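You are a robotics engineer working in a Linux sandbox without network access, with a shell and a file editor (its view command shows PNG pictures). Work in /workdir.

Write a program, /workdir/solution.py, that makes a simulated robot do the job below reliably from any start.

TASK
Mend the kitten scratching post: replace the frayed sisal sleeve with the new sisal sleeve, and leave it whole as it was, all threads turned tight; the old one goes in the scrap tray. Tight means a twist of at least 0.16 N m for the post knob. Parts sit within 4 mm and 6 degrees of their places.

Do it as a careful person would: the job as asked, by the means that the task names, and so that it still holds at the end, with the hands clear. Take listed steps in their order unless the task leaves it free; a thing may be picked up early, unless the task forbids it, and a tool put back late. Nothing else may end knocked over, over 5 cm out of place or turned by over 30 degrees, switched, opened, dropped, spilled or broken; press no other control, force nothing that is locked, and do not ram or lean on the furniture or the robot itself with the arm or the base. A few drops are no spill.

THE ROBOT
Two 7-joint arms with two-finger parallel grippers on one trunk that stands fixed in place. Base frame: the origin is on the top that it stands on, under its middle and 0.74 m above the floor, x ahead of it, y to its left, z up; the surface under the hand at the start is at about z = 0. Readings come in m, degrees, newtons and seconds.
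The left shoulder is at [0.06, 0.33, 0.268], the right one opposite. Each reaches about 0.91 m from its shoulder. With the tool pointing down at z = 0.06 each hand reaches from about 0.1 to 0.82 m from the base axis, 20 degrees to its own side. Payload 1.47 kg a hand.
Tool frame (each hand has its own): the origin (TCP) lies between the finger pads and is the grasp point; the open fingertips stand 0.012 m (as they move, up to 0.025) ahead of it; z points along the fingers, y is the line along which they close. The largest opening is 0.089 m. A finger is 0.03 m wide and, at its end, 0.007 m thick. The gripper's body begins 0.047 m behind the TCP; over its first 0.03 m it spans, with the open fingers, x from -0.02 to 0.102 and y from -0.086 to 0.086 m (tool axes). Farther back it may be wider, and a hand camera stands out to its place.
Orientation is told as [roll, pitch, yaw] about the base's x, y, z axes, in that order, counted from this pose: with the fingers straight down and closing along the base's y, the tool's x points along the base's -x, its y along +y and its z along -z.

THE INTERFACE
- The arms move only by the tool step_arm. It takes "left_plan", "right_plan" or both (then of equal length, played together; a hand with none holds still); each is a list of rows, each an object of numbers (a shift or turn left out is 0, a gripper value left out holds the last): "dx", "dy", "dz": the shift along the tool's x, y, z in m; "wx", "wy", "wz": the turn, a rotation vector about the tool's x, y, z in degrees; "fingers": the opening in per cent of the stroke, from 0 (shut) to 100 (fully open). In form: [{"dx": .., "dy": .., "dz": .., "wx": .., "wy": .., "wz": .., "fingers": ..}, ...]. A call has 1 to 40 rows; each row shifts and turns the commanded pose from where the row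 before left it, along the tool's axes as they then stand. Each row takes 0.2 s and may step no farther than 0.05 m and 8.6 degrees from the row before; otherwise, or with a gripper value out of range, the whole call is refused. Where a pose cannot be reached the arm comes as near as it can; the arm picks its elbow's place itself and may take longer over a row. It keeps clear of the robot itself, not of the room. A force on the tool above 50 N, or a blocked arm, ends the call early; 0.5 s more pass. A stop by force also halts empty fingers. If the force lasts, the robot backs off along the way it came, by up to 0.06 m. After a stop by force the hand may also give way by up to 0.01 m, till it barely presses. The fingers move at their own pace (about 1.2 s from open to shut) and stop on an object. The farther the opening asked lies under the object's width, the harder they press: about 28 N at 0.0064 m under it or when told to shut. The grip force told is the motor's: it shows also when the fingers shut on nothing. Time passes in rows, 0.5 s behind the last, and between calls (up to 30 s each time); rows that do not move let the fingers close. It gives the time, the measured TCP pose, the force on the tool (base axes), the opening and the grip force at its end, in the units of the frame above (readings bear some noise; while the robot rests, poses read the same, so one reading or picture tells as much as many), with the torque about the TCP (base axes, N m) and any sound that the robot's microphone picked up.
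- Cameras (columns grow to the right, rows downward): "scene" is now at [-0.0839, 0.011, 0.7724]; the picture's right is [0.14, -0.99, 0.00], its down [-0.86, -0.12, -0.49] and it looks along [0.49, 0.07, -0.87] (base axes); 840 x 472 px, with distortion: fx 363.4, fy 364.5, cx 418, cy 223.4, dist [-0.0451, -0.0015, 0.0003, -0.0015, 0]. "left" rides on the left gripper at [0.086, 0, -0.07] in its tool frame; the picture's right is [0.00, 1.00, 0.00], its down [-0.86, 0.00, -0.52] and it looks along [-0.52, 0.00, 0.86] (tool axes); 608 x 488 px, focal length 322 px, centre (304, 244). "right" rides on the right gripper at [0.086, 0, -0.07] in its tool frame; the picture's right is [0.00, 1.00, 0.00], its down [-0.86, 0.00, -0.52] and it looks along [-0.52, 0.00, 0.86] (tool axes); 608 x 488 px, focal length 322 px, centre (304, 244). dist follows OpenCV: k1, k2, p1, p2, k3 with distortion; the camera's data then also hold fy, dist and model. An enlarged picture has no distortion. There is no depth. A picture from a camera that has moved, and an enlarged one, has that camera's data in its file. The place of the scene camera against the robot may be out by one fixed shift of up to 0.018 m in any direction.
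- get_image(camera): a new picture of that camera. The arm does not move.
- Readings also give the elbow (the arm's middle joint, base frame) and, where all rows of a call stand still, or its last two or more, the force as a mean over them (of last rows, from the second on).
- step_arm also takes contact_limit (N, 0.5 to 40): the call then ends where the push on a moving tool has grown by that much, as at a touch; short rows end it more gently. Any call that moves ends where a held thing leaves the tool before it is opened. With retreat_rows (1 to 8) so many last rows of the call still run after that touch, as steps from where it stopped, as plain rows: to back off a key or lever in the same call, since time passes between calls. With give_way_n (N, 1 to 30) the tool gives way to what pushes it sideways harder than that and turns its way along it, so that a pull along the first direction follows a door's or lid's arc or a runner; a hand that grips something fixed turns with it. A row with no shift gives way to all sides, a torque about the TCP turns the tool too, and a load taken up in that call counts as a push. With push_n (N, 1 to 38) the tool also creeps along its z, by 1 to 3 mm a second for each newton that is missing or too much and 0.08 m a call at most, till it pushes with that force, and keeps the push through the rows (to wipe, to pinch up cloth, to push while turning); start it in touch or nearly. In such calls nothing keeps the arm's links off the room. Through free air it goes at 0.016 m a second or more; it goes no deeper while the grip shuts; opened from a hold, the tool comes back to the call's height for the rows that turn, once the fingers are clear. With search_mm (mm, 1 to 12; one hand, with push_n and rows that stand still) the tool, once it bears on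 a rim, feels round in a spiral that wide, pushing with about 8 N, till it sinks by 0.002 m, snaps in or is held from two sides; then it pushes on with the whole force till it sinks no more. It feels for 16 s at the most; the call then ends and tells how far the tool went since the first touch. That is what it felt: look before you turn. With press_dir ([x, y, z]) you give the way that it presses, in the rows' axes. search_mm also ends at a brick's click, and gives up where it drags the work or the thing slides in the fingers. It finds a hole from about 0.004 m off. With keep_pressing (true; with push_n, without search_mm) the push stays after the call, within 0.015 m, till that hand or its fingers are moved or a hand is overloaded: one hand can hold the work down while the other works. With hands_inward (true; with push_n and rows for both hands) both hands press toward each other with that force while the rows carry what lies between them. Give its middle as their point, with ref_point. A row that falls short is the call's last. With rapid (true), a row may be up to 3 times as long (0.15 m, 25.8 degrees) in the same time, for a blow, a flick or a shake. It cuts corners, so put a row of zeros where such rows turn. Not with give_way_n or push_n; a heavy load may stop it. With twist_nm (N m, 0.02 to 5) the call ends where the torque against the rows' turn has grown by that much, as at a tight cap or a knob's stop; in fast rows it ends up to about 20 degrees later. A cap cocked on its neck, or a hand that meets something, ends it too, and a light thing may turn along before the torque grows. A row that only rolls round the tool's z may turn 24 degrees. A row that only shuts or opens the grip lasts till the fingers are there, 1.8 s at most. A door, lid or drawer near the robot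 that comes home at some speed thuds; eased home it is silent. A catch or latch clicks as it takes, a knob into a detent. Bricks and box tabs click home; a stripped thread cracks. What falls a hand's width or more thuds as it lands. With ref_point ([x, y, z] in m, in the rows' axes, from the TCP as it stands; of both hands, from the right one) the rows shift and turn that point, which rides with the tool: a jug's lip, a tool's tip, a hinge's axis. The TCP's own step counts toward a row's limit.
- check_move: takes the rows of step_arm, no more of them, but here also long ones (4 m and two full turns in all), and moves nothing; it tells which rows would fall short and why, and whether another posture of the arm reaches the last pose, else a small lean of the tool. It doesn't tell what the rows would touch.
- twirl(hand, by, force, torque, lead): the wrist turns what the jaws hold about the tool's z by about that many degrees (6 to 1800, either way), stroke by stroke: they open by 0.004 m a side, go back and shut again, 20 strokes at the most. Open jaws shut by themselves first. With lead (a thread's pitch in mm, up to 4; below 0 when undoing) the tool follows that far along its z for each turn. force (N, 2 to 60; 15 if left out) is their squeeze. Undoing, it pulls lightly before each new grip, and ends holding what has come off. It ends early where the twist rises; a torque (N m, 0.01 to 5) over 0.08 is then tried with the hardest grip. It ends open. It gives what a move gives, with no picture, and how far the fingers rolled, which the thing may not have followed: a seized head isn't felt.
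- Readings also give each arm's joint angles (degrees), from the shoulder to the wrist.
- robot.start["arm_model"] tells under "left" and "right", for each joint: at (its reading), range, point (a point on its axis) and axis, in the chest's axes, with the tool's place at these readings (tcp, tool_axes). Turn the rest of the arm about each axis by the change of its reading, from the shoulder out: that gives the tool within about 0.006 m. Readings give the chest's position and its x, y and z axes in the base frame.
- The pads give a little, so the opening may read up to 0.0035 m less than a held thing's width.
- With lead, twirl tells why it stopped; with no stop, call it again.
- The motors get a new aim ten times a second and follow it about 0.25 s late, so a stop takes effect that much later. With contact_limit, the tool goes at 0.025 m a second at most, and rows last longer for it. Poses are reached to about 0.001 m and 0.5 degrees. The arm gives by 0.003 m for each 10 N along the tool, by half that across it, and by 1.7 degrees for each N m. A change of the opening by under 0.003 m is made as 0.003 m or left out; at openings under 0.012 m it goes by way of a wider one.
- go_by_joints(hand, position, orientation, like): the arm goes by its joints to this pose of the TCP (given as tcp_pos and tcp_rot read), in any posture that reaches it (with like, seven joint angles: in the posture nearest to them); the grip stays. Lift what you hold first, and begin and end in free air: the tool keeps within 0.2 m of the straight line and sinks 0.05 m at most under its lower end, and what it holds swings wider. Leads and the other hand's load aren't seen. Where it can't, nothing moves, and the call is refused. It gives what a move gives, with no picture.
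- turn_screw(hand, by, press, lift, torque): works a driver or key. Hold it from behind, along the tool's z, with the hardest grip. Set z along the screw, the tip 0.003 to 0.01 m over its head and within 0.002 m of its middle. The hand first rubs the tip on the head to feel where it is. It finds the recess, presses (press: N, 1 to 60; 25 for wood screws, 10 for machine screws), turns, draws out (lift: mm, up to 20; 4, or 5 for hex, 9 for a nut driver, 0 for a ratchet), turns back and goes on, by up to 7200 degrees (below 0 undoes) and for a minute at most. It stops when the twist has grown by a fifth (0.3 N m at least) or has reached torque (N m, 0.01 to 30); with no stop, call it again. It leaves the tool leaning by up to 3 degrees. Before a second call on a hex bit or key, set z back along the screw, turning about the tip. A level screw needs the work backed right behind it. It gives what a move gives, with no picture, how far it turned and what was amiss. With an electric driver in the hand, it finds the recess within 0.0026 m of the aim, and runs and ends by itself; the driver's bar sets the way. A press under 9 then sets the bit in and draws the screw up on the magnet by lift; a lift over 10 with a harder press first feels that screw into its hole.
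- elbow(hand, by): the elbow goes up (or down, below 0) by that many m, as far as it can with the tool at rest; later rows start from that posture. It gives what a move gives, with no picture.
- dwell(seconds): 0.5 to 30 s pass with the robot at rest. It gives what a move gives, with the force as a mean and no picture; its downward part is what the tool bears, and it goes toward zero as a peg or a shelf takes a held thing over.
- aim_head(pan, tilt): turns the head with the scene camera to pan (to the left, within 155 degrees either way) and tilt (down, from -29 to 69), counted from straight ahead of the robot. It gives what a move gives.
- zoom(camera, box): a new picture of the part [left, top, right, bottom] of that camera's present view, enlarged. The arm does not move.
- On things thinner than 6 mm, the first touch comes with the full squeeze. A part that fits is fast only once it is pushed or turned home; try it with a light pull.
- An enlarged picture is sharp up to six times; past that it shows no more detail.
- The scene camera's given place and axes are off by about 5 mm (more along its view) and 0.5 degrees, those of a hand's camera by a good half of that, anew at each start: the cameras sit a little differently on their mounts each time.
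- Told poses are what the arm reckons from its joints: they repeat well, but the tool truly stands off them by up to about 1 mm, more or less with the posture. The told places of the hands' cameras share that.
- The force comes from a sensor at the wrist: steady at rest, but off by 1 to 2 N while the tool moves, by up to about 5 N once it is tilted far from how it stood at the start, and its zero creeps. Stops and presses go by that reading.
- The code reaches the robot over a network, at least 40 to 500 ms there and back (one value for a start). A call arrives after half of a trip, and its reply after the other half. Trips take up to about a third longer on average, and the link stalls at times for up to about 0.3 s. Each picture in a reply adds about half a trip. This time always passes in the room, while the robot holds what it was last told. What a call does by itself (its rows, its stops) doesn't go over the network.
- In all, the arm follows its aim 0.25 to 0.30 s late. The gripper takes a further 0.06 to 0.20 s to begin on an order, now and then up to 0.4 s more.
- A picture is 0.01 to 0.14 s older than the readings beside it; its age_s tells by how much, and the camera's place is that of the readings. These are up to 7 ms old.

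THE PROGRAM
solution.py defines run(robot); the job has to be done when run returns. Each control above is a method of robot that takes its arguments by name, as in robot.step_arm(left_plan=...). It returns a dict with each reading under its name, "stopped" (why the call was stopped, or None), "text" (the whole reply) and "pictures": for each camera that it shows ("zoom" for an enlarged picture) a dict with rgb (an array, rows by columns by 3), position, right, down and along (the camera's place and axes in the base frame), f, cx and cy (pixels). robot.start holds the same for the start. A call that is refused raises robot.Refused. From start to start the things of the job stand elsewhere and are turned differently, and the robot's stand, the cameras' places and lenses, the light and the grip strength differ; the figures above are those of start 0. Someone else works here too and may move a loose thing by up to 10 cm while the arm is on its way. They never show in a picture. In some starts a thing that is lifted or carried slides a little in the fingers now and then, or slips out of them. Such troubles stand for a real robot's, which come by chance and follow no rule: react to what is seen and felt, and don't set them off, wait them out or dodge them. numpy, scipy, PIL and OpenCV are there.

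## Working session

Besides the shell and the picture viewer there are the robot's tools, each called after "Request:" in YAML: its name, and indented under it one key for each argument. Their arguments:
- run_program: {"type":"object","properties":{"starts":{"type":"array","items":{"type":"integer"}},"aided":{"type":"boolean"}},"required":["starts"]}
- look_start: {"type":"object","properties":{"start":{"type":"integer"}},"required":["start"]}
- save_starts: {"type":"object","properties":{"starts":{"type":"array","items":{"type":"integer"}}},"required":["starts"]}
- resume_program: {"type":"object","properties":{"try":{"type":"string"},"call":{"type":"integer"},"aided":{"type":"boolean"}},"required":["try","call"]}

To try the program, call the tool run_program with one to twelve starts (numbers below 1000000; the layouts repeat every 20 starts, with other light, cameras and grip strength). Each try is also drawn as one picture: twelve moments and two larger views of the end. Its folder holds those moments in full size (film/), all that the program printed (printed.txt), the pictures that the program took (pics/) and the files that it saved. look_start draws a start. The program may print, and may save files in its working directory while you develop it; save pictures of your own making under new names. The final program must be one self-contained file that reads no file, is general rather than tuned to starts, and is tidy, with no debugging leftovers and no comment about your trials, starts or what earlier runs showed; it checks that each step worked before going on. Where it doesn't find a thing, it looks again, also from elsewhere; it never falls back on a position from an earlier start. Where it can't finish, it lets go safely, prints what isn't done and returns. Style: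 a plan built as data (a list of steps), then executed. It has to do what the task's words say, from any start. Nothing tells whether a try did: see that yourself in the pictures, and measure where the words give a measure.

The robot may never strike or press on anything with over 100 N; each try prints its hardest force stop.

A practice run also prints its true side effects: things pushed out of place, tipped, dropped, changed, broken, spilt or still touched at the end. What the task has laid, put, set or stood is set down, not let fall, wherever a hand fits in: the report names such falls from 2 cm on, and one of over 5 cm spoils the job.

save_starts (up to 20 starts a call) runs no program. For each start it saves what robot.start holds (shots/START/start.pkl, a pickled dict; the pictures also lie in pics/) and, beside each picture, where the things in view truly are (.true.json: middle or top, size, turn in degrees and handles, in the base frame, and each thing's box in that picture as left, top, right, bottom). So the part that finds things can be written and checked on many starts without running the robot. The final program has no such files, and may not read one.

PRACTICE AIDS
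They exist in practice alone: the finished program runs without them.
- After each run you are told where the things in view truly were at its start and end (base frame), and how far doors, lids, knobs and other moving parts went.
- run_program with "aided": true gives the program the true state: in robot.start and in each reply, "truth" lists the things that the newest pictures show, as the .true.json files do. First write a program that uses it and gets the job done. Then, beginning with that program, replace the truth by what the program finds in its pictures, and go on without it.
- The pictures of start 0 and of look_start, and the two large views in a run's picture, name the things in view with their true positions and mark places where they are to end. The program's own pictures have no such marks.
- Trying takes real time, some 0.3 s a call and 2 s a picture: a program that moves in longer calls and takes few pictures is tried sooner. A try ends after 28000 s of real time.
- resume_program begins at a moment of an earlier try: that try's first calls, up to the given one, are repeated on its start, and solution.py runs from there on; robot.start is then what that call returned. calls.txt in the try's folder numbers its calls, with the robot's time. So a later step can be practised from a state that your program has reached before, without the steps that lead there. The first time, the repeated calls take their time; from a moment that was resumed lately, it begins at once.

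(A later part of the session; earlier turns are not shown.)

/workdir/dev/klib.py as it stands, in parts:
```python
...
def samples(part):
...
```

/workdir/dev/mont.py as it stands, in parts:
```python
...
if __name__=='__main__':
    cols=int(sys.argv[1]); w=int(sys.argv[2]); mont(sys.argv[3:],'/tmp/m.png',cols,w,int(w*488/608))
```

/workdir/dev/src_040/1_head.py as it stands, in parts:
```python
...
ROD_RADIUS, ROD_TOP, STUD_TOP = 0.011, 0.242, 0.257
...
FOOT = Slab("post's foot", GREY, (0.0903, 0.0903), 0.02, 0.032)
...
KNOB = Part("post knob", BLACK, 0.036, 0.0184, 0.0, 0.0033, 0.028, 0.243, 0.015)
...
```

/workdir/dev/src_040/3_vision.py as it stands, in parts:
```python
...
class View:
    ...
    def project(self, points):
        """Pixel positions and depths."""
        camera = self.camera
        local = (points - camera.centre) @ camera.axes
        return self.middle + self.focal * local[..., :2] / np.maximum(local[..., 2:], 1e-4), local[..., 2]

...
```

```bash
cd /workdir && cat src/3_vision.py
```

```text
# --------------------------------------------------------------------------------------------- vision

RANDOM = np.random.default_rng(0)
FINE, FINEST = 0.0013, 0.0006    # how closely outlines are held against edges
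UNMOVED = Place(np.zeros(3), np.eye(3))
NO_BALLS = np.zeros((0, 4))


def nudge(numbers):
    """A place made of a shift and a rotation vector."""
    return Place(numbers[..., :3], Rotation.from_rotvec(numbers[..., 3:], degrees=True).as_matrix())


def sample(image, pixels):
    """The image's values at rows of pixel positions; zero outside it."""
    return cv2.remap(image, np.clip(pixels, -9, 2000).astype(np.float32), None, cv2.INTER_LINEAR)


class View:
    """A picture with its camera, its edges and colours, and what stands in its way."""

    def __init__(self, name, picture, eyes):
        self.name, self.eyes = name, eyes
        self.robot_balls = np.vstack([arm.body() for arm in eyes.arms])
        axes = np.column_stack([picture[key] for key in ("right", "down", "along")])
        self.told = Place(np.array(picture["position"]), axes)
        self.focal = np.array([picture["f"], picture.get("fy") or picture["f"]])
        self.middle = np.array([picture["cx"], picture["cy"]]) - 0.5
        rgb = np.asarray(picture["rgb"], np.float32)
        if picture.get("dist") is not None:
            lens = np.vstack([np.column_stack([np.diag(self.focal), self.middle]), [0, 0, 1]])
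            distortion = np.array(picture["dist"], float)
            maps = cv2.initUndistortRectifyMap(lens, distortion, None, lens, rgb.shape[1::-1], cv2.CV_32F)
            rgb = cv2.remap(rgb, *maps, cv2.INTER_LINEAR, borderMode=cv2.BORDER_REPLICATE)
        red, green, blue = np.moveaxis(np.log(rgb + 10), 2, 0)
        self.tones = np.dstack([(red + green + blue) / 3, red - green, blue - green])
        self.edge_maps = {}
        self.hide(NO_BALLS)

    @property
    def camera(self):
        return self.told @ self.eyes.mounts.get(self.name, UNMOVED)

    def project(self, points):
        """Pixel positions and depths."""
        camera = self.camera
        local = (points - camera.centre) @ camera.axes
        return self.middle + self.focal * local[..., :2] / np.maximum(local[..., 2:], 1e-4), local[..., 2]

    def hide(self, balls):
        """Take all that lies behind the robot or these balls as unseen."""
        balls = np.vstack([self.robot_balls, balls])
        self.depth = np.full(self.tones.shape[:2], 9.0, np.float32)
        rims, depths = self.project(ball_rims(balls[:, :3], balls[:, 3], self.camera.centre))
        for index in np.argsort(-depths.mean(1)):
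            if depths[index].min() > 0.005:
                cv2.fillConvexPoly(self.depth, np.round(rims[index]).astype(np.int32), float(depths[index].mean()))

    def sees(self, pixels, depths):
        return sample(self.depth, np.round(pixels)) > np.maximum(depths, 0.01)

    def edge_map(self, level):
        """At 1 / 2 ** level of the size: on edges, a unit vector at twice the angle of their normal."""
        if level not in self.edge_maps:
            tones = self.tones * np.float32([1.0, 1.5, 1.0])
            for _ in range(level):
                tones = cv2.pyrDown(tones)
            tones = cv2.GaussianBlur(tones, (0, 0), 0.5 if level else 1.0)
            across, down = (cv2.Sobel(tones, -1, *order, scale=1 / 8) for order in ((1, 0), (0, 1)))
            power = (across ** 2 + down ** 2).sum(2)
            doubled = np.dstack([(across ** 2 - down ** 2).sum(2), 2 * (across * down).sum(2)])
            self.edge_maps[level] = doubled / (cv2.dilate(power, np.ones((3, 3)), iterations=2) + 0.025 ** 2)[..., None]
        return self.edge_maps[level]

    def edges_at(self, pixels, depths, tolerance):
        """The edges at rows of pixel positions, in a picture whose pixels span about the tolerance."""
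        level = int(np.clip(np.round(np.log2(self.focal[0] * tolerance / max(np.median(depths[0]), 0.05))), 0, 3))
        return sample(self.edge_map(level), pixels / 2 ** level)

    def edges_along(self, lines, tolerance):
        """For each segment of these lines: how well an edge follows it (-1 to 1), whether it is in view, and its
        direction as a complex number of twice the angle."""
        pixels, depths = self.project(lines)
        middles, directions = (pixels[:, 1:] + pixels[:, :-1]) / 2, (unit(np.diff(pixels, axis=1)) @ [1, 1j]) ** 2
        edges = self.edges_at(middles, depths.T, tolerance)
        fits = -edges[..., 0] * directions.real - edges[..., 1] * directions.imag
        return fits, self.sees(middles, depths[:, 1:]), directions

    def tones_at(self, points):
        """For rows of points, the tones shown there and whether they are in view."""
        pixels, depths = self.project(points)
        return sample(self.tones, pixels), self.sees(pixels, depths)

    def colour_at(self, points, colour):
        """For rows of points, how well the colour is shown there (0 to 1) and whether they are in view."""
        (tones, shows), (low, high) = self.tones_at(points), np.float32(colour).T + self.eyes.casts.get(self.name, 0)
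        return np.clip(0.5 + np.minimum(tones - low, high - tones).min(2) / 0.1, 0, 1), shows


def ring(radius, z, angles):
    """Points on a circle round the z axis."""
    return np.stack(np.broadcast_arrays(*np.moveaxis(radius * heading(angles), -1, 0), z), -1)


def ball_rims(centres, radii, eye, count=32):
    """The circles along which balls are seen against their background."""
    sight, radii = centres - eye, np.asarray(radii)[..., None]
    share = np.minimum((radii / norm(sight)[..., None]) ** 2, 1)
    across = unit(np.cross(sight, [0.6, 0.8, 0.1]))
    plane = np.stack([across, np.cross(unit(sight), across)], -2) * (radii * np.sqrt(1 - share))[..., None]
    return (centres - share * sight)[..., None, :] + heading(np.linspace(0, 360, count + 1)) @ plane


def barrel_outline(part, places, eye):
    """The rim and the bore of a round body's near end, and the line round its flanks and far end."""
    sight = eye - places.centre
    along = (sight * places.axis).sum(1, keepdims=True)
    axis, out = places.axis * np.sign(along), sight - along * places.axis
    facing = Place(places.centre, np.stack([unit(out), np.cross(axis, unit(out)), axis], -1))
    widest = max(part.radius, part.width / 2)
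    flank = np.degrees(np.arccos(widest / np.maximum(norm(out), widest)))[:, None]
    end, angles = part.height / 2 - part.bevel, np.linspace(-180, 180, 21)
    end_shows = np.clip(8 * (abs(along) - end) / norm(sight)[:, None], 0, 1)
    side = np.linspace(end, -end, 2 + int(part.height / 0.012))[:-1]
    sweep = np.pad(np.linspace(-1, 1, 9), len(side), "edge")
    far = ring(widest, np.r_[side, [-end] * 9, side[::-1]], flank * sweep)
    return [(facing.points(ring(part.radius, end, angles)), np.maximum(end_shows, abs(angles[1:] - 9) < flank)),
            (facing.points(ring(part.bore, end, angles)), end_shows * (part.bore > 0)),
            (facing.points(far), flank / 90)]


def behind_bar(places, points, eye):
    """For rows of points, whether they belong to the toy arm's balls and its bar hides them from the eye."""
    local, sight = (((each - places.centre[:, None]) @ places.axes)[..., 1:] for each in (points, eye))
    aside = abs(local[..., 0] * sight[..., 1] - local[..., 1] * sight[..., 0])
    return (aside < abs(sight) @ [TOY.height / 2, TOY_BAR_WIDTH / 2]) & (sight[..., 1] < 0) & (local[..., 1] > 0.001)


def toy_outline(places, eye):
    """The lines of the toy arm's hub and balls, and the edges of the bar between them."""
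    lines = barrel_outline(TOY, places, eye)
    for rim in np.moveaxis(ball_rims(places.points(TOY_BALLS), BALL.radius, eye), 1, 0):
        lines.append((rim, 1.0 - behind_bar(places, rim[:, 1:], eye)))
    sight = ((eye - places.centre)[:, None] @ places.axes)[:, 0, 1:]
    for y, z in grid([TOY_BAR_WIDTH / 2, -TOY_BAR_WIDTH / 2], [TOY.height / 2, -TOY.height / 2]):
        along = np.linspace(-0.052, 0.052, 15)
        shows = (sight * [y, z] > 0).any(1, keepdims=True) * (abs(along[1:] + along[:-1]) > 2 * TOY.radius)
        lines.append((places.points(grid(along, [y], [z])), 1.0 * shows))
    return lines


def slab_points(slab, plan):
    """The points on the slab's upper face over these points of its ground plan."""
    if slab is LEAFLET:
        up = (plan[:, 1:] / slab.half[1] + 1) / 2
        return np.hstack([plan[:, :1], up * [LEAFLET_RIDGE, 0] + (up - 1) * [slab.half[1], slab.top - LEAFLET_HEM]])
    return np.insert(plan, 2, 0, 1)


def slab_outline(slab, places, eye):
    """The line round a slab's upper face and, for those on the board, the one round its base."""
    quarter, bend = np.divmod(np.arange(14), 3)
    bends = np.sign(heading(90 * quarter + 45)) * np.subtract(slab.half, slab.corner)
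    bends += slab.corner * heading(90 * quarter + 45 * bend)
    counts = np.where(bend == 2, 10, 1)
    plan = np.vstack([np.linspace(*stretch, endpoint=False) for stretch in zip(bends, bends[1:], counts)])
    top = places.points(slab_points(slab, plan))
    normal, sight = unit(np.cross(top[:, 12] - top[:, 0], top[:, 24] - top[:, 0])), unit(eye - top[:, 1:])
    lines = [(top, np.clip(2 * (normal[:, None] * sight).sum(2), 0, 1))]
    if slab in (FOOT, TRAY):
        outward = unit(np.cross(np.diff(top, axis=1), [0, 0, 1]))
        lines.append((top - [0, 0, slab.top - BOARD.top], np.clip(4 * (outward * sight).sum(2), 0, 1)))
    return lines


def outline(thing, places, eye):
    """Lines along which the thing shows edges to the eye, for each of these places, with their weights."""
    if isinstance(thing, Slab):
        return slab_outline(thing, places, eye)
    if thing is BALL:
        return [(ball_rims(places.centre, BALL.radius, eye), 1.0)]
    return toy_outline(places, eye) if thing is TOY else barrel_outline(thing, places, eye)


def skin(thing):
    """Points of the thing, in its own axes, at which its colour shows from any side."""
    if isinstance(thing, Slab):
        return slab_points(thing, (np.arange(0.5, 24)[:, None] * [1 / 24, 0.382] % 1 - 0.5) * 1.9 * thing.half)
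    if thing in (TOY, BALL):
        centres = TOY_BALLS if thing is TOY else np.zeros((1, 3))
        return np.vstack(centres[:, None] + 0.75 * BALL.radius * np.vstack([np.eye(3), -np.eye(3)]))
    return ring(0.75 * thing.radius, np.linspace(-0.9, 0.9, 12) * (thing.height / 2 - thing.bevel), np.arange(12) * 150)


def cover(thing):
    """Balls, in the thing's own axes, behind which nothing can be seen."""
    if thing is LEAFLET:
        plan = grid(np.linspace(-0.9, 0.9, 11), np.linspace(-0.85, 0.85, 8)) * thing.half
        return np.insert(slab_points(thing, plan), 3, 0.028, 1)
    return part_balls(thing) - [0, 0, 0, 0.002] if isinstance(thing, Part) else NO_BALLS


def colour_share(thing, views, places, marks):
    """For each place, the share of these marks at which the views show the thing's colour, as far as it can show."""
    points = places.points(marks)
    fits, shows = np.concatenate([view.colour_at(points, thing.colour) for view in views], 2)
    if thing is TOY:
        hidden = np.hstack([behind_bar(places, points, view.camera.centre) for view in views])
        fits, shows = np.where(hidden, 1.0, fits), shows * np.where(hidden, 0.05, 1.0)
    return (shows * fits).sum(1) / (shows.sum(1) + 0.3)


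def outline_score(thing, views, places, tolerance):
    """For each place, how well edges follow the outline. For a part, edges that all run one way count little."""
    scores = witnesses = 0
    for view in views:
        followed = seen = whole = followed_way = seen_way = 0
        for line, weight in outline(thing, places, view.camera.centre):
            fits, shows, directions = view.edges_along(line, tolerance)
            shown = weight * shows
            whole += np.broadcast_to(weight, shows.shape).sum(1)
            seen += shown.sum(1)
            seen_way += (shown * directions).sum(1)
            followed += (shown * fits).sum(1)
            followed_way += (shown * fits * directions).sum(1)
        one_sided = 0.85 * abs(followed_way - seen_way * followed / (seen + 1)) * isinstance(thing, Part)
        enough = np.maximum(32, 0.6 * whole)
        scores += (followed - one_sided) / (np.maximum(seen, enough) + 4)
        witnesses += np.minimum(seen / enough, 1)
    return scores / np.maximum(witnesses, min(1 + len(views), 4) / 2)


def matcher(thing, views):
    """A measure of how well the views show the thing at given places: about 0.5 where it is, about 0 elsewhere.

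    The leaflet's colour must end at its edges, and the toy arm's must not show on its bar.
    """
    marks, bar = skin(thing), grid([-0.044, -0.032, 0.032, 0.044], [0], [0])
    beside = np.vstack([grid([-1.12, 1.12], [-0.9, -0.5]), grid(np.linspace(-0.9, 0.9, 6), [-1.2])]) * LEAFLET.half

    def measure(places, tolerance):
        coloured, scores = colour_share(thing, views, places, marks), np.zeros(len(places.z))
        if thing is LEAFLET:
            coloured *= 1 - colour_share(thing, views, places, slab_points(LEAFLET, beside))
        if thing is TOY:
            coloured *= np.minimum(1.4 - colour_share(thing, views, places, bar), 1)
        if (coloured > 0.3).any():
            scores[coloured > 0.3] = outline_score(thing, views, places[coloured > 0.3], tolerance)
        return (scores + 0.2) * coloured - 0.2

    return measure


def tracker(part, first_place, first_view, view):
    """A measure of how well, at given places, the view repeats the pattern that the part first showed: 1 at best."""
    angles, shares = np.arange(1200) * 137.5, np.linspace(-0.5, 0.5, 1200)
    on_end, ends = np.arange(1200) % 2 * (part.height < part.width), np.sign(shares) * part.height / 2
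    points = np.where(on_end[:, None], ring(part.radius * abs(2 * shares[:, None]) ** 0.5, ends, angles),
                      ring(part.radius - 0.001, shares * part.height, angles))
    normals = points * np.where(on_end[:, None], [0, 0, 1], [1, 1, 0])
    eye = (first_place.inverse() @ first_view.camera).centre
    points = points[(normals * (eye - points)).sum(1) > 0]
    if part is TOY:
        points = np.vstack([points, *ball_rims(TOY_BALLS, [BALL.radius] * 2, eye, 100)])
    pixels, depths = first_view.project(first_place[None].points(points))

    def measure(places, tolerance):
        pattern = first_view.edges_at(pixels, depths, tolerance) * first_view.sees(pixels, depths)[..., None]
        edges = view.edges_at(view.project(places.points(points))[0], depths, tolerance)
        return (edges * pattern).sum((1, 2)) / ((pattern ** 2).sum() + 1)

    return measure


def novelty(before, after):
    """A measure, for rows of points, of how two views from one place differ there: 1 all, -1 not at all, 0 unseen."""
    difference = cv2.GaussianBlur(after.tones - before.tones, (0, 0), 1.0)
    change = np.clip(norm(difference - np.median(difference, (0, 1))) / 0.035 - 2, -1, 1)

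    def measure(points):
        pixels, depths = after.project(points)
        return (sample(change, pixels) * after.sees(pixels, depths)).mean(1)

    return measure


def knob_as_seen(place, view):
    """The knob's place, turned over if need be: the end with the dark hole is its underside."""
    facing = unit(view.camera.centre - place.centre) @ place.axis
    circles = [ring(radius, np.sign(facing) * KNOB.height / 2, np.arange(0, 360, 30)) for radius in (0.0015, 0.008)]
    middle, round_it = np.median(sample(view.tones, view.project(place.points(np.array(circles)))[0])[..., 0], 1)
    print('  hole %.2f facing %.2f' % (round_it - middle, facing))  # DEV
    if abs(facing) > 0.35 and (round_it - middle > 0.25) == (facing > 0):
        return place @ Place.at((0, 0), 0, roll=180)
    return place


def moved(place, numbers, axes=np.eye(3)):
    """The place shifted, and turned about its centre, by rows of six numbers that count along these axes."""
    change = nudge(numbers)
    return Place(place.centre + change.centre @ axes.T, axes @ change.axes @ axes.T @ place.axes)


def refine(measure, place, freedom, axes=np.eye(3), finest=FINE):
    """The best place near this one and its score, by drawing ever closer lots. Freedom is their first spread."""
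    mean, factor = np.zeros(6), np.eye(6)
    for tolerance in [*np.geomspace(1.5 * np.median(freedom[:3]), finest, 6), *[finest] * np.count_nonzero(freedom)]:
        lots = mean + np.vstack([0 * mean, RANDOM.standard_normal((200, 6)) @ factor.T])
        scores = measure(moved(place, lots * freedom, axes), tolerance) - 0.002 * lots ** 2 @ np.sign(freedom)
        best, weights = lots[np.argsort(-scores)[:25]], np.linspace(1, 0.1, 25) ** 2
        mean = np.average(best, 0, weights)
        factor = np.linalg.cholesky(np.cov(best.T, aweights=weights) + 0.1 * factor @ factor.T)
    place = moved(place, mean * freedom, axes)
    return place, measure(place[None], finest)[0]


def best_of(finds):
    """Of pairs of a place and its score, the one that scores highest."""
    return max(finds, key=lambda find: find[1], default=(None, -1.0))


def rate(measure, places, *arguments):
    """The measure at many places."""
    return np.concatenate([[], *(measure(places[i:i + 2000], *arguments) for i in range(0, len(places.z), 2000))])


def locate(measure, guesses, freedom, axes=np.eye(3), finest=FINE):
    """The best place that grows from the most promising of these guesses, and its score."""
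    spread, count, finds = np.median(freedom[:3]), len(guesses.z), []
    guesses = guesses[np.repeat(np.argsort(-rate(measure, guesses, 1.5 * spread))[:30 + count // 50], 30)]
    guesses = moved(guesses, RANDOM.standard_normal((len(guesses.z), 6)) * freedom, axes)
    scores = rate(measure, guesses, max(0.7 * spread, finest))
    while len(finds) < min(3 + count // 10000, 8) and scores.max() > -1:
        guess = guesses[np.argmax(scores)]
        finds.append(refine(measure, guess, np.multiply(freedom, 0.6), axes, finest))
        scores[(norm(guesses.centre - guess.centre) < 3 * spread) & (guesses.axis @ guess.axis > 0.9)] = -1
    return best_of(finds)


def around(place, reach, turns=(0,), step=0.005):
    """Guesses on the level of a place."""
    shifts = np.linspace(-reach, reach, 1 + 2 * round(reach / step))
    return moved(place, grid(shifts, shifts, [0], [0], [0], turns))


class Eyes:
    """The cameras, how each sits off its told place, and the cast of its colours."""

    def __init__(self, link, arms):
        self.link, self.arms, self.mounts, self.casts = link, arms, {}, {}
        self.glances = cycle(np.add(link.now["head pan, tilt"], [(0, -7), (0, 0), (25, -5), (-25, -5)]).tolist())
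        self.wide = None

    def view(self, call, camera, **arguments):
        picture, = self.link.call(call, camera=camera, **arguments)["pictures"].values()
        return View(camera, picture, self)

    def hand(self, arm):
        return self.view("get_image", arm.side)

    def scene(self):
        self.wide = self.view("get_image", "scene")
        return self.wide

    def glance(self):
        """A picture from the scene camera, each time with the head turned another way."""
        pan, tilt = next(self.glances)
        self.link.call("aim_head", pan=pan, tilt=tilt)
        white = np.array([[*arm.shoulder, z] for arm in self.arms for z in np.linspace(0.05, 0.3, 30)])
        tones, _ = self.scene().tones_at(white[None])
        self.balance("scene", tones[tones[..., 0] > 0])
        return self.wide

    def balance(self, camera, tones):
        """Learn a camera's colour cast from the tones that it shows of a white or grey thing."""
        if len(tones) > 10:
            self.casts[camera] = np.float32([0, *(np.median(tones[:, 1:], 0) - NEUTRAL)])
            print('  cast', camera, len(tones), self.casts[camera].round(2))  # DEV

    def closer(self, point, radius):
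        """An enlarged picture from the scene camera."""
        pixel, depth = self.wide.project(point)
        size = np.array(self.wide.tones.shape[1::-1]) - 1
        half = min(self.wide.focal[0] * radius / max(depth, 0.1), size[1] / 2)
        pixel = np.clip(pixel, half, size - half)
        return self.view("zoom", "scene", box=[int(number) for number in (*(pixel - half), *(pixel + half))])

    def calibrate(self, post, sightings):
        """Find the post's place and the cameras' mounts that best agree with the sightings.

        A sighting is a view, a point in the post's axes, and where that view alone makes this point out to be.
        """
        names = sorted({view.name for view, _, _ in sightings})
        usual = np.ravel([[0.012 if name == "scene" else 0.004] * 3 + [0.3] * 3 for name in names])

        def unpack(numbers):
            place = Place.at(post.xy + 0.01 * numbers[:2], post.z, post.yaw + numbers[2])
            return place, dict(zip(names, map(nudge, (numbers[3:] * usual).reshape(-1, 6))))

        def misfits(numbers):
            place, mounts = unpack(numbers)
            rows = [numbers[3:]]
            for view, point, seen in sightings:
                ought = ((view.told @ mounts[view.name]).inverse() @ place).points(point)[0]
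                seen = view.camera.inverse().points(seen)[0]
                rows.append((ought / ought[2] - seen / seen[2])[:2] * view.focal / 0.7)
                rows.append([(norm(ought) / norm(seen) - 1) / 0.01])
            return np.concatenate(rows)

        solved = least_squares(misfits, np.zeros(3 + len(usual)), loss="soft_l1")
        print('  calibrated', len(sightings), np.round(np.percentile(abs(solved.fun), [50, 85, 100]), 1), np.round(solved.x[3:] * usual, 4).tolist())  # DEV
        if np.percentile(abs(solved.fun), 85) > 4:
            raise Trouble("the pictures of the post disagree")
        post, mounts = unpack(solved.x)
        self.mounts.update(mounts)
        return post
```

```bash
cd /workdir && sed -n 1,253p src/1_head.py; cat dev/ed2.py; cat dev/klib.py; cat dev/build.sh; cat dev/probes.py
```

```text
"""Mend the kitten scratching post: swap its frayed sisal sleeve for the new one.

The post is a loose foot with a rod. On the rod sit, from below, the sleeve, an oak ring, a brush ring
and a toy arm; a knob on a threaded stud holds them. PLAN, at the end of this file, lists the steps.

Lengths are in metres and angles in degrees. A tool pose is [x, y, z, yaw, lean]: at lean 0 the fingers
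point down, and above 0 they point toward the heading yaw, with the hand's camera beneath them.
"""
from contextlib import suppress
from dataclasses import dataclass
from functools import partial
from itertools import cycle

import cv2
import numpy as np
from scipy.optimize import least_squares
from scipy.spatial.transform import Rotation

# --------------------------------------------------------------------------------------------- things

ROD_RADIUS, ROD_TOP, STUD_TOP = 0.011, 0.242, 0.257
THREAD_PITCH_MM, THREAD_LENGTH = 1.25, 0.007
TIGHT_NM, LOOSEN_NM = 0.25, 0.6
STROKE = 0.089
TOUCH_N, SEAT_N, GIVE_WAY_N = 4.5, 9.0, 2.0

# Colours, as the ranges of log brightness, log(red / green) and log(blue / green).
RED = ((0, 9), (0.52, 9), (-9, 9))
TEAL = ((0, 9), (-9, -0.25), (-0.27, 9))
GREEN_OR_GREY = ((0, 9), (-0.5, 0.15), (-9, 9))
GREY = ((4.1, 9), (-0.12, 0.2), (-0.26, 9))
WHITE = ((4.5, 9), (-0.12, 0.25), (-0.34, 9))
BLACK = ((0, 4.75), (-0.12, 0.24), (-0.42, 9))
BROWN = ((0, 5.2), (0.1, 0.5), (-0.56, -0.22))
WOOD = ((0, 9), (0.11, 0.55), (-9, -0.14))
STRAW = ((4.1, 9), (0.08, 0.42), (-9, -0.37))
NEUTRAL = (0.05, -0.09)     # the last two of these for white and grey things


@dataclass(frozen=True)
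class Slab:
    """A thing with a rectangular ground plan. Its place is the middle of its top."""
    name: str
    colour: tuple
    half: tuple         # half its length and width
    corner: float       # radius of its corners
    top: float


@dataclass(frozen=True)
class Part:
    """A part of the post. Its place is the middle of its round body."""
    name: str
    colour: tuple
    width: float        # between the jaws
    radius: float       # of its rims
    bore: float = 0.0   # radius of its hole
    bevel: float = 0.0  # how far the rims lie back from its ends
    height: float = 0.0
    seat: float = 0.0   # z of its underside on the post
    grip: float = 0.0   # distance of the grasp point from its middle
    lean: float = 0.0   # of the hand that holds it upright


BOARD = Slab("board", GREEN_OR_GREY, (0.272, 0.097), 0.018, 0.01)
FOOT = Slab("post's foot", GREY, (0.0903, 0.0903), 0.02, 0.032)
TRAY = Slab("scrap tray", RED, (0.092, 0.069), 0.012, 0.042)
LEAFLET = Slab("leaflet", WHITE, (0.211, 0.0965), 0.0, 0.265)
TRAY_FLOOR = 0.014
LEAFLET_RIDGE = 0.056   # how far behind its middle the leaflet's top edge stands
LEAFLET_HEM = 0.005     # z of its bottom edge

KNOB = Part("post knob", BLACK, 0.036, 0.0184, 0.0, 0.0033, 0.028, 0.243, 0.015)
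TOY = Part("toy arm", RED, 0.046, 0.0234, 0.012, 0.0005, 0.015, 0.228, 0.018)
BRUSH = Part("brush ring", TEAL, 0.051, 0.0222, 0.0116, 0.0008, 0.03, 0.198, 0.012)
OAK = Part("oak ring", WOOD, 0.055, 0.0294, 0.0116, 0.0018, 0.016, 0.182, 0.0205)
OLD = Part("frayed sleeve", BROWN, 0.052, 0.028, 0.0115, 0.0005, 0.15, 0.032, 0.05, 65.0)
NEW = Part("new sleeve", STRAW, 0.052, 0.028, 0.0115, 0.0005, 0.15, 0.032, 0.05, 50.0)
SLEEVES = (OLD, NEW)
BALL = Part("toy ball", RED, 0.028, 0.014)
TOY_BALLS = np.array([[0.0662, 0, 0.0185], [-0.0662, 0, 0.0185]])
TOY_LENGTH, TOY_BAR_WIDTH = 0.16, 0.022
TOY_ON_SIDE = 121.0     # its tilt when it lies on both balls and the rim of its hub


class Trouble(Exception):
    """Something did not go as it should."""


class Slipped(Trouble):
    """The held part has left the fingers."""


class NoWay(Trouble):
    """There is no clear route to a pose."""


# ------------------------------------------------------------------------------------------- geometry

def wrap(angle, period=360.0):
    """The angle brought to within half a period of zero."""
    return (angle + period / 2) % period - period / 2


def heading(yaw):
    yaw = np.radians(yaw)
    return np.stack([np.cos(yaw), np.sin(yaw)], -1)


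def bearing(vector):
    return np.degrees(np.arctan2(vector[..., 1], vector[..., 0]))


def norm(vectors):
    return np.linalg.norm(vectors, axis=-1)


def unit(vectors):
    return vectors / np.maximum(norm(vectors), 1e-12)[..., None]


def grid(*values):
    """Rows with every combination of the values."""
    return np.stack(np.meshgrid(*values, indexing="ij"), -1).reshape(-1, len(values))


def batches(rows, size):
    """The rows in batches, so that the work on each takes little memory."""
    return np.array_split(rows, 1 + len(rows) // size)


def pose(xy, z, yaw, lean=0.0):
    return np.array([xy[0], xy[1], z, yaw, lean], float)


def at_height(tool_pose, z):
    return pose(tool_pose, z, *tool_pose[3:])


def raised(tool_pose, by):
    return at_height(tool_pose, tool_pose[2] + by)


def tool_axes(yaw, lean):
    """The tool's axes, as columns in the base frame."""
    yaw, lean = np.broadcast_arrays(np.radians(yaw), np.radians(lean))
    cy, sy, cl, sl = np.cos(yaw), np.sin(yaw), np.cos(lean), np.sin(lean)
    columns = [[-cl * cy, -cl * sy, -sl], [-sy, cy, 0 * cy], [sl * cy, sl * sy, -cl]]
    return np.stack([np.stack(column, -1) for column in columns], -1)


@dataclass(frozen=True, eq=False)
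class Place:
    """A point with axes (as columns), or an array of such."""
    centre: np.ndarray
    axes: np.ndarray

    @classmethod
    def at(cls, xy, z, yaw=0.0, roll=0.0):
        """Rolled about its own x, which points along the heading yaw."""
        x, y, z, yaw, roll = np.broadcast_arrays(*np.asarray(xy, float).T, z, yaw, roll)
        turn = Rotation.from_euler("xz", np.stack([roll, yaw], -1), degrees=True)
        return cls(np.stack([x, y, z], -1), turn.as_matrix())

    @property
    def xy(self):
        return self.centre[..., :2]

    @property
    def z(self):
        return self.centre[..., 2]

    @property
    def axis(self):
        return self.axes[..., 2]

    @property
    def yaw(self):
        return bearing(self.axes[..., 0])

    @property
    def tilt(self):
        return np.degrees(np.arccos(np.clip(self.axis[..., 2], -1, 1)))

    def __getitem__(self, index):
        return Place(self.centre[index], self.axes[index])

    def __matmul__(self, other):
        return Place(self.centre + (self.axes @ other.centre[..., None])[..., 0], self.axes @ other.axes)

    def inverse(self):
        return Place(-self.axes.T @ self.centre, self.axes.T)

    def points(self, local):
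        return self.centre[..., None, :] + local @ np.swapaxes(self.axes, -1, -2)

    def balls(self, local):
        """Balls [x, y, z, radius] given in these axes."""
        return np.column_stack([self.points(local[:, :3]), local[:, 3]])


def half_height(part, axis):
    """How far the part's round body reaches under its middle, with its axis pointing this way."""
    return abs(axis[..., 2]) * part.height / 2 + norm(axis[..., :2]) * part.width / 2


def part_balls(part):
    """Balls [x, y, z, radius] that cover the part, in its own axes."""
    if part is TOY:
        ends = np.vstack([TOY_BALLS, TOY_BALLS * [1, 0, 0], TOY_BALLS * [0.6, 0, 0]])
        return np.vstack([np.insert(ends, 3, BALL.radius + 0.001, 1), [0, 0, 0, part.radius]])
    spread = max(part.height / 2 - 0.023, 0)
    return grid([0], [0], np.linspace(-spread, spread, 1 + int(spread / 0.015)), [part.width / 2 + 0.004])


def corners(slab, place):
    return place.points(np.array([[1, 1, 0], [-1, 1, 0], [-1, -1, 0], [1, -1, 0]]) * [*slab.half, 0])


def block(xy, top, half=(0.0, 0.0), yaw=0.0, radius=0.0):
    """An upright obstacle on the table: a rectangle grown by a radius."""
    return [xy[0], xy[1], *heading(yaw), *half, radius, top]


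def blocks_of(thing, place):
    """Blocks that cover the thing."""
    if isinstance(thing, Part):
        return [block((x, y), z + radius, radius=radius) for x, y, z, radius in place.balls(part_balls(thing))]
    if thing is TRAY:
        ends = corners(TRAY, place)
        return [block((a + b) / 2, TRAY.top, (norm(a - b) / 2, 0), bearing(a - b), 0.003)
                for a, b in zip(ends, np.roll(ends, 1, 0))]
    if thing is LEAFLET:
        steps = np.r_[np.arange(0, 0.5, 0.05), np.linspace(0.5, 1, 6)]
        return [block(place.xy + 0.075 * step * heading(place.yaw + 90), LEAFLET.top * top,
                      np.subtract(LEAFLET.half, (0, 0.075 * step)), place.yaw) for step, top in zip(steps, steps[1:])]
    return [block(place.xy, thing.top, thing.half, place.yaw)]


def outside(points, blocks):
    """How far each point lies outside the ground plan of each block (below 0: inside)."""
    x, y, cos, sin, half_u, half_v, radius, _ = np.asarray(blocks).T
    dx, dy = points[..., 0, None] - x, points[..., 1, None] - y
    u, v = abs(dx * cos + dy * sin) - half_u, abs(dy * cos - dx * sin) - half_v
    return np.hypot(np.maximum(u, 0), np.maximum(v, 0)) + np.minimum(np.maximum(u, v), 0) - radius


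def clearance(points, blocks):
    """The distance of each point from each block."""
    aside, above = outside(points, blocks), points[..., 2, None] - np.asarray(blocks)[:, 7]
    return np.hypot(np.maximum(aside, 0), np.maximum(above, 0)) + np.minimum(np.maximum(aside, above), 0)


import re
def sub(f,a,b):
    f='/workdir/src/'+f; s=open(f).read(); assert s.count(a)==1,(s.count(a),a); open(f,'w').write(s.replace(a,b))
def between(f,a,z,b):
    f='/workdir/src/'+f; s=open(f).read(); assert s.count(a)==1,(s.count(a),a); i=s.index(a); j=s.index(z,i); open(f,'w').write(s[:i]+b+s[j:])
B,J,A='4_bench.py','5_job.py','2_arm.py'
# offline vision on the pics/ folder of a final (no readings) run
exec(open('/workdir/dev/vlib.py').read())
import json,os
CAM=Place(np.array([.086,0,-.0695]),np.column_stack([[0,1,0],unit(np.array([-.856,0,-.517])),unit(np.array([-.517,0,.856]))]))
class FA:
    def __init__(s,a): s.side,s.shoulder,s.b,s.tool=a.side,a.shoulder,np.array([[0,0,-9,.01]]),None
    def body(s): return s.b
class Off:
    def __init__(s,d):
        s.d=d; s.A={a.side:FA(a) for a in ARMS}; s.b=b=Bench(LINK,list(s.A.values())); s.names=sorted(f[:-4] for f in os.listdir(d) if f.endswith('png') and not f.startswith('000'))
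        n=s.names; z=next(i for i,x in enumerate(n) if 'zoom' in x); e=next(i for i in range(z,len(n)) if 'scene' in n[i])
        with quiet():
            v=s.view(n[0]); white=np.array([[*a.shoulder,z_] for a in ARMS for z_ in np.linspace(.05,.3,30)]); t,_=v.tones_at(white[None]); b.eyes.balance('scene',t[t[...,0]>0])
            b.survey(v); s.cal=[s.view(x) for x in n[z:e]]; b.calibrate(s.cal)
    def view(s,name,w=.089):
        p=json.load(open(f'{s.d}/{name}.json')); im=cv2.imread(f'{s.d}/{name}.png'); p['rgb']=im[:,:,::-1]; cam=name.split('_')[1].replace('zoom','scene')
        for a in s.A.values(): a.b=np.array([[0,0,-9,.01]])
        tool=None
        if cam in s.A:
            tool=s.A[cam].tool=Place(np.array(p['position']),np.column_stack([p[k] for k in('right','down','along')]))@CAM.inverse(); s.A[cam].b=tool.balls(finger_balls(w))
        v=View(cam,p,s.b.eyes); v.tool,v.im=tool,im; return v
PARTS={p.name:p for p in (KNOB,TOY,BRUSH,OAK)}
def samples(part):
    for s in sorted((s for k in range(4) for s in pickle.load(open(f'/workdir/dev/held{k}.pkl','rb'))),key=lambda s:s['d'].split('/')[3]):
        if s['part']!=part.name: continue
        o=Off.__new__(Off); o.d=s['d']; o.A={a.side:FA(a) for a in ARMS}; o.b=b=Bench(LINK,list(o.A.values()))
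        b.eyes.mounts={k:Place(*m) for k,m in s['mounts'].items()}; b.eyes.casts=s['casts']; b.places[FOOT]=Place(*s['post'])
        f,up,over=[o.view(n,part.width+.001) for n in s['names'][2:]]; pl=Place(*s['place'])
        turn=pl.yaw-(bearing(f.tool.axes[:,1])-90) if part is TOY else 0
        g=Place((f.tool.inverse()@pl).centre*[1,0,1],tool_axes(0.,0.).T@Place.at((0,0),0,turn).axes)
        yield s['d'].split('/')[3].replace('_start','/')+s['names'][0][4],o,g,f,up,over
#!/bin/bash
# build.sh final | dev [extra files] | raw files...
cd /workdir
m=$1; shift
if [ $m = final ]; then cat src/*.py | grep -v "# DEV$" > solution.py; exit; fi
if [ $m = dev ]; then cat src/*.py "$@" > solution.py; else cat "$@" > solution.py; fi
python3 -c "
import pickle; print('\n_STRIP=True\n_ARM_MODEL=',pickle.load(open('shots/0/start.pkl','rb'))['arm_model'])" >> solution.py
cat dev/spy.py >> solution.py; python3 -m py_compile solution.py
import sys,glob,re
for r in sys.argv[1:]:
    out=[]
    for d in sorted(glob.glob(f'/workdir/runs/{r}_start*')):
        c=''.join({'step_arm':'s','twirl':'t','get_image':'g','check_move':'c'}.get(l.split()[3],'o') for l in open(d+'/calls.txt'))
        k=[(len(m)+0)//3 for m in re.findall(r'ggg(s+)t',c)]
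        o=[len(m) for m in re.findall(r'ggg(s{7,})g',c)]
        out.append(f"{d.split('start')[1]}:{k}{o}".replace(' ',''))
    print(r,' '.join(out))
```

```bash
cd /workdir && cp -r src dev/src_043 && ls runs | tail -50 | tr '\n' ' '; ls runs/044_start178/pics | tail -30 | tr '\n' ' '; cat dev/v_knob0.py; cat dev/v_knob1.py; nproc; free -g
```

```text
038_start125 038_start129 038_start135 039_start136 039_start137 039_start138 039_start139 039_start140 039_start141 039_start142 039_start143 039_start144 039_start145 039_start146 039_start147 040_start148 040_start149 040_start150 040_start151 040_start152 040_start153 040_start154 040_start155 040_start156 040_start157 040_start158 040_start159 041_start155 042_start155 043_start160 043_start161 043_start162 043_start163 043_start164 043_start165 043_start166 043_start167 043_start168 043_start169 043_start170 043_start171 044_start172 044_start173 044_start174 044_start175 044_start176 044_start177 044_start178 044_start179 045_start174 347_right.json 347_right.png 348_scene.json 348_scene.png 349_right.json 349_right.png 356_right.json 356_right.png 362_left.json 362_left.png 366_left.json 366_left.png 368_left.json 368_left.png 370_left.json 370_left.png 373_left.json 373_left.png 374_scene.json 374_scene.png 375_left.json 375_left.png 389_scene.json 389_scene.png 390_left.json 390_left.png 391_left.json 391_left.png 394_zoom.json 394_zoom.png exec(open('/workdir/dev/klib.py').read())
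S=[]
K=int(sys.argv[1])
for d in sorted(glob.glob('/workdir/runs/03[158]*/pics'))[K::2]:
    try: o=Off(d)
    except Exception as e: print(d,repr(e)[:50]); continue
    b=o.b; n=o.names; post=b.places[FOOT]
    for p in (KNOB,TOY,BRUSH,OAK,OLD): b.forget(p)
    def tz(x):
        if 'scene' in x or 'zoom' in x: return 9
        p=json.load(open(f'{d}/{x}.json')); return (Place(np.array(p['position']),np.column_stack([p[k] for k in('right','down','along')]))@CAM.inverse()).z
    Z=[tz(x) for x in n]
    for i in range(len(n)-5):
        if .09<Z[i]<.12 and Z[i+1]<.035 and Z[i+2]<.035 and .06<Z[i+3]<.15 and .3<Z[i+4]<.35:
            v=o.view(n[i],.07); R=[]
            for p in (KNOB,TOY,BRUSH,OAK):
                R.append((*locate(b.matcher(p,[v]),around(Place.at(v.tool.xy,p.height/2,v.tool.yaw),.012,[0]),ON_LEVEL),p))
            pl,sc,p=max(R,key=lambda r:r[1])
            S.append(dict(d=d,part=p.name,names=n[i:i+5],place=(pl.centre,pl.axes),post=(post.centre,post.axes),mounts={k:(m.centre,m.axes) for k,m in b.eyes.mounts.items()},casts=b.eyes.casts))
pickle.dump(S,open(f'/workdir/dev/held{K}.pkl','wb'))
from collections import Counter; print(Counter(s['part'] for s in S),len({s['d'] for s in S}))
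exec(open('/workdir/dev/klib.py').read())
for part in (KNOB,OAK,BRUSH,TOY):
    R=[]
    for name,o,g,f,up,over in samples(part):
        for v in (up,over):
            with quiet() as b: track(part,tracker(part,f.tool@g,f,v),v.tool@g,.012)
            t=b.getvalue().split(); R.append((float(t[2])-float(t[1]),name,' '.join(t[1:4]+t[5:6]+t[8:9])))
    R.sort(reverse=True); print(part.name,len(R),[f'{r[1]} {r[2]}' for r in R if r[0]>.055])
2
               total        used        free      shared  buff/cache   available
Mem:               3           0           3           0           0           3
Swap:              0           0           0
```

```bash
cd /workdir && sed -n '/^class Link/,/def routes/p' src/2_arm.py | head -150
```

```text
class Link:
    """The robot and its latest readings."""

    def __init__(self, robot):
        self.robot, self.now = robot, robot.start

    def call(self, name, **arguments):
        try:
            reply = getattr(self.robot, name)(**arguments)
        except self.robot.Refused as refusal:
            raise Trouble(f"{name} was refused: {refusal}") from refusal
        if "left_tcp_pos" in reply:
            self.now = reply
        return reply


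def finger_balls(opening):
    """Balls [x, y, z, radius] in the tool frame that cover the fingers and the palm."""
    side = opening / 2 + 0.004
    finger = np.array([[0.006, side, 0.013, 0.006], [-0.006, side, 0.013, 0.006], [0, side + 0.003, -0.012, 0.014],
                       [0, side + 0.014, -0.05, 0.022]])
    return np.vstack([finger, finger * [1, -1, 1, 1], [0, 0, -0.068, 0.021]])


class Arm:
    """One arm: its kinematics, the rehearsal of routes, and checked moves."""

    # Balls in the tool frame that cover the hand behind its fingers, with the camera.
    HAND = np.array([[0, 0.045, -0.09, 0.03], [0, -0.045, -0.09, 0.03], [0, 0, -0.118, 0.04], [0, 0, -0.16, 0.045],
                     [0, 0, -0.205, 0.045], [0, 0, -0.25, 0.05], [0.092, 0, -0.08, 0.026], [0.06, 0, -0.11, 0.018]])
    # Balls that cover the links: back from the wrist and aside along its axis, and aside along the elbow's axis.
    LINK_RADIUS, FOREARM, ELBOW = 0.07, [(0, 0), (0.07, 0.025), (0.16, 0), (0.27, 0)], (-0.02, 0.07)
    FULL_STRETCH = 0.645    # from shoulder to wrist
    # The least x and z of a route's middle stretch, and the share of the way before and after that stretch.
    DETOURS = [(-1, 0, 0.3), (-1, 0.2, 0), (-1, 0.33, 0), (-1, 0.42, 0), (0.25, 0.33, 0.3), (0.3, 0.45, 0.2)]

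    def __init__(self, link, side):
        self.link, self.side = link, side
        model, chest = link.robot.start["arm_model"][side], np.array(link.now["chest position"])
        self.zero, self.limits = np.radians(model["at"]), np.radians(model["range"])
        self.limits[5, 0] = np.radians(4)   # a straight wrist can't follow a route
        self.points, self.axes = np.array(model["point"]) + chest, unit(np.array(model["axis"]))
        self.home = Place(np.array(model["tcp"]) + chest, np.array(model["tool_axes"]).T)
        self.shoulder = self.points[0, :2]
        self.aim = self.tool
        self.way_back = []      # the route by which it came

    def reading(self, name):
        return np.array(self.link.now[f"{self.side}_{name}"], float)

    @property
    def joints(self):
        return np.radians(self.reading("joint angles"))[None]

    @property
    def tool(self):
        """The tool's place as it is read."""
        turn = Rotation.from_euler("xyz", self.reading("tcp_rot"), degrees=True).as_matrix()
        return Place(self.reading("tcp_pos"), turn @ np.diag([-1.0, 1.0, -1.0]))

    @property
    def pose(self):
        """The pose that the arm was last told to hold."""
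        yaw = bearing(self.aim.axes[:, 1]) - 90
        lean = np.degrees(np.arctan2(self.aim.axis[:2] @ heading(yaw), -self.aim.axis[2]))
        rolled = -np.sign(self.axes[6] @ self.home.axis) * self.reading("joint angles")[6]
        expected = self.easy_yaw(self.aim.xy) + rolled
        return pose(self.aim.xy, self.aim.z, expected + wrap(yaw - expected), lean)

    def easy_yaw(self, xy):
        """The yaw at which the wrist is in the middle of its range over this place."""
        return bearing(np.asarray(xy)[..., :2] - self.shoulder) + 180

    def unwound(self, poses):
        """The poses with their yaw counted so that the wrist need not pass its stop."""
        poses = np.array(poses, float)
        easy = self.easy_yaw(poses)
        poses[..., 3] = easy + wrap(poses[..., 3] - easy)
        return poses

    def forward(self, joints):
        """Points and axes of the joints, and the tool's place, for rows of joint angles."""
        turn, shift = np.tile(np.eye(3), (len(joints), 1, 1)), np.zeros((len(joints), 3))
        points, axes = [], []
        for point, axis, angles in zip(self.points, self.axes, (joints - self.zero).T):
            points.append(turn @ point + shift)
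            axes.append(turn @ axis)
            turn = turn @ Rotation.from_rotvec(angles[:, None] * axis).as_matrix()
            shift = points[-1] - turn @ point
        return np.stack(points, 1), np.stack(axes, 1), Place(shift, turn) @ self.home

    def balls(self, joints, front):
        """Centres and radii of the front balls (fingers and load), then of balls that cover the hand and the links."""
        points, axes, tool = self.forward(joints)
        hand, elbow, wrist = np.vstack([front, self.HAND]), points[:, 3], points[:, 5]
        back = axes[:, 4] * np.sign((axes[:, 4] * (elbow - wrist)).sum(1, keepdims=True))
        elbow_side, wrist_side = unit(np.cross(back, wrist - elbow)), unit(np.cross(tool.centre - wrist, tool.axis))
        links = [wrist + along * back + aside * wrist_side for along, aside in self.FOREARM]
        links += [elbow + aside * elbow_side for aside in self.ELBOW] + [0.3 * points[:, 1] + 0.7 * points[:, 2]]
        centres = np.concatenate([tool.points(hand[:, :3]), np.stack(links, 1)], 1)
        return centres, np.r_[hand[:, 3], [self.LINK_RADIUS] * len(links)]

    def body(self):
        """Balls that cover the whole arm as it stands."""
        centres, radii = self.balls(self.joints, finger_balls(self.reading("width")))
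        points = self.forward(self.joints)[0][0]
        upper = np.vstack([np.linspace([*self.shoulder, 0.05], points[1], 5), np.linspace(points[1], points[3], 6)])
        shoulder = [*points[1], 0.09]
        return np.vstack([np.column_stack([centres[0], radii]), np.insert(upper, 3, self.LINK_RADIUS, 1), shoulder])

    def follow(self, joints, poses):
        """The least change of the joints that brings the tool to nearby poses, and how far that stretches the arm."""
        wanted = tool_axes(poses[:, 3], poses[:, 4])
        for _ in range(3):
            points, axes, tool = self.forward(joints)
            askew = Rotation.from_matrix(wanted @ tool.axes.transpose(0, 2, 1)).as_rotvec()
            error = np.hstack([poses[:, :3] - tool.centre, askew])
            effect = np.concatenate([np.cross(axes, tool.centre[:, None] - points), axes], 2)
            damped = effect.transpose(0, 2, 1) @ effect + 1e-3 * np.eye(6)
            joints = joints + np.clip(effect @ np.linalg.solve(damped, error[..., None]), -0.5, 0.5)[..., 0]
        return joints, np.where(norm(error[:, :3]) < 0.02, norm(points[:, 5] - points[:, 1]), self.FULL_STRETCH)

    def shoulder_room(self, joints, blocks):
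        """How far the housing that swings round beside the shoulder keeps from the blocks, its own base apart."""
        points, axes, _ = self.forward(joints)
        others = blocks[norm(blocks[:, :2] - self.shoulder) > 0.001]
        return clearance(points[:, 1] + self.LINK_RADIUS * axes[:, 1], others).min(1) - self.LINK_RADIUS

    def rehearse(self, routes, front, blocks, other=None, squeeze=0.0):
        """A cost for each route, by its nearness to obstacles and joint stops; infinite where it can't be taken.

        On an upright leg the front balls may come near the table and whatever stands right beneath the tool.
        The last leg is gone by feel, and may come closer to obstacles by squeeze.
        """
        joints, start = np.tile(self.joints, (len(routes), 1)), np.tile(self.pose, (len(routes), 1))
        others = other.body() if other else None
        gaps, margins, rooms, length = [], [], [], 0
        for end, leeway in zip(routes.transpose(1, 0, 2), squeeze * np.eye(routes.shape[1])[-1]):
            upright = norm((end - start)[:, None, :2]) < 0.02
            beneath = (blocks[:, -1] < end[:, 2:3] + 0.04) | (norm(end[:, None, :2] - blocks[:, :2]) < 0.016)
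            waived = upright & np.insert(beneath & (outside(end, blocks) < 0.005), 0, True, 1)
            steps = int(np.max(abs(end - start) / [0.025, 0.025, 0.03, 15, 15])) + 1
            for share in np.linspace(0, 1, steps + 1)[1:]:
                joints, stretch = self.follow(joints, start + share * (end - start))
                centres, radii = self.balls(joints, front)
                gap = np.dstack([centres[..., 2], clearance(centres, blocks) + leeway])
                if gaps:
                    gap[:, :len(front)] += waived[:, None]
                gap = gap.min(2)
                if other:
```

```bash
cd /workdir && cat dev/mont.py; cat > dev/v_stud0.py <<'E'
exec(open('/workdir/dev/klib.py').read())
tiles=[]
for name,o,g,f,up,over in samples(KNOB):
    if name[:3] not in('043','044'): continue
    post=o.b.places[FOOT]
    px,_=over.project(np.array([[*post.xy,STUD_TOP],[*post.xy,ROD_TOP]]))
    c=np.round(px[0]).astype(int); k=3; h=40
    t=cv2.resize(over.im[c[1]-h:c[1]+h,c[0]-h:c[0]+h],None,fx=k,fy=k,interpolation=cv2.INTER_CUBIC)
    for p in px: cv2.drawMarker(t,tuple(np.round((p-c+h+.5)*k-.5).astype(int).tolist()),(0,0,255),cv2.MARKER_CROSS,5)
    cv2.putText(t,name,(2,14),0,.5,(0,255,255),1); tiles.append(t)
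tiles=tiles[:20]
while len(tiles)%5: tiles.append(0*tiles[0])
cv2.imwrite('/tmp/m.png',np.vstack([np.hstack(tiles[i:i+5]) for i in range(0,len(tiles),5)]))
E
python3 dev/v_stud0.py; python3 dev/probes.py 043 044
```

```text
import sys,cv2,numpy as np
def mont(files,out,cols=2,w=608,h=488):
    ims=[]
    for f in files:
        im=cv2.imread(f) if isinstance(f,str) else f
        k=min(w/im.shape[1],h/im.shape[0]); im=cv2.resize(im,None,fx=k,fy=k,interpolation=cv2.INTER_AREA if k<1 else cv2.INTER_CUBIC)[:h,:w]
        c=np.zeros((h,w,3),np.uint8); c[:im.shape[0],:im.shape[1]]=im
        if isinstance(f,str): cv2.putText(c,f.split('/')[-1],(5,18),0,.55,(0,255,255),1)
        ims.append(c)
    while len(ims)%cols: ims.append(ims[0]*0)
    cv2.imwrite(out,np.vstack([np.hstack(ims[i:i+cols]) for i in range(0,len(ims),cols)]))
if __name__=='__main__':
    cols=int(sys.argv[1]); w=int(sys.argv[2]); mont(sys.argv[3:],'/tmp/m.png',cols,w,int(w*488/608))
043 160:[6][9,9,9,9] 161:[2][9,9,9,9] 162:[1][9,9,10,9] 163:[1][9,9,30,9] 164:[2,1][9,9,9,9,9,9] 165:[2][9,9,13,9] 166:[2][9,9,9,9] 167:[4][9,9,9,9] 168:[1][9,9,10,9] 169:[1][9,9,9,9] 170:[8][9,13,9,9] 171:[2][9,9,13,9]
044 172:[1][10,9,9,9] 173:[1][10,9,9,9] 174:[10][9,9,9,17] 175:[1][10,9,9,9] 176:[2][9,10,9,14] 177:[1][9,9,14,9] 178:[2][9,9,9,9,60] 179:[2][9,9,9,9]
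```

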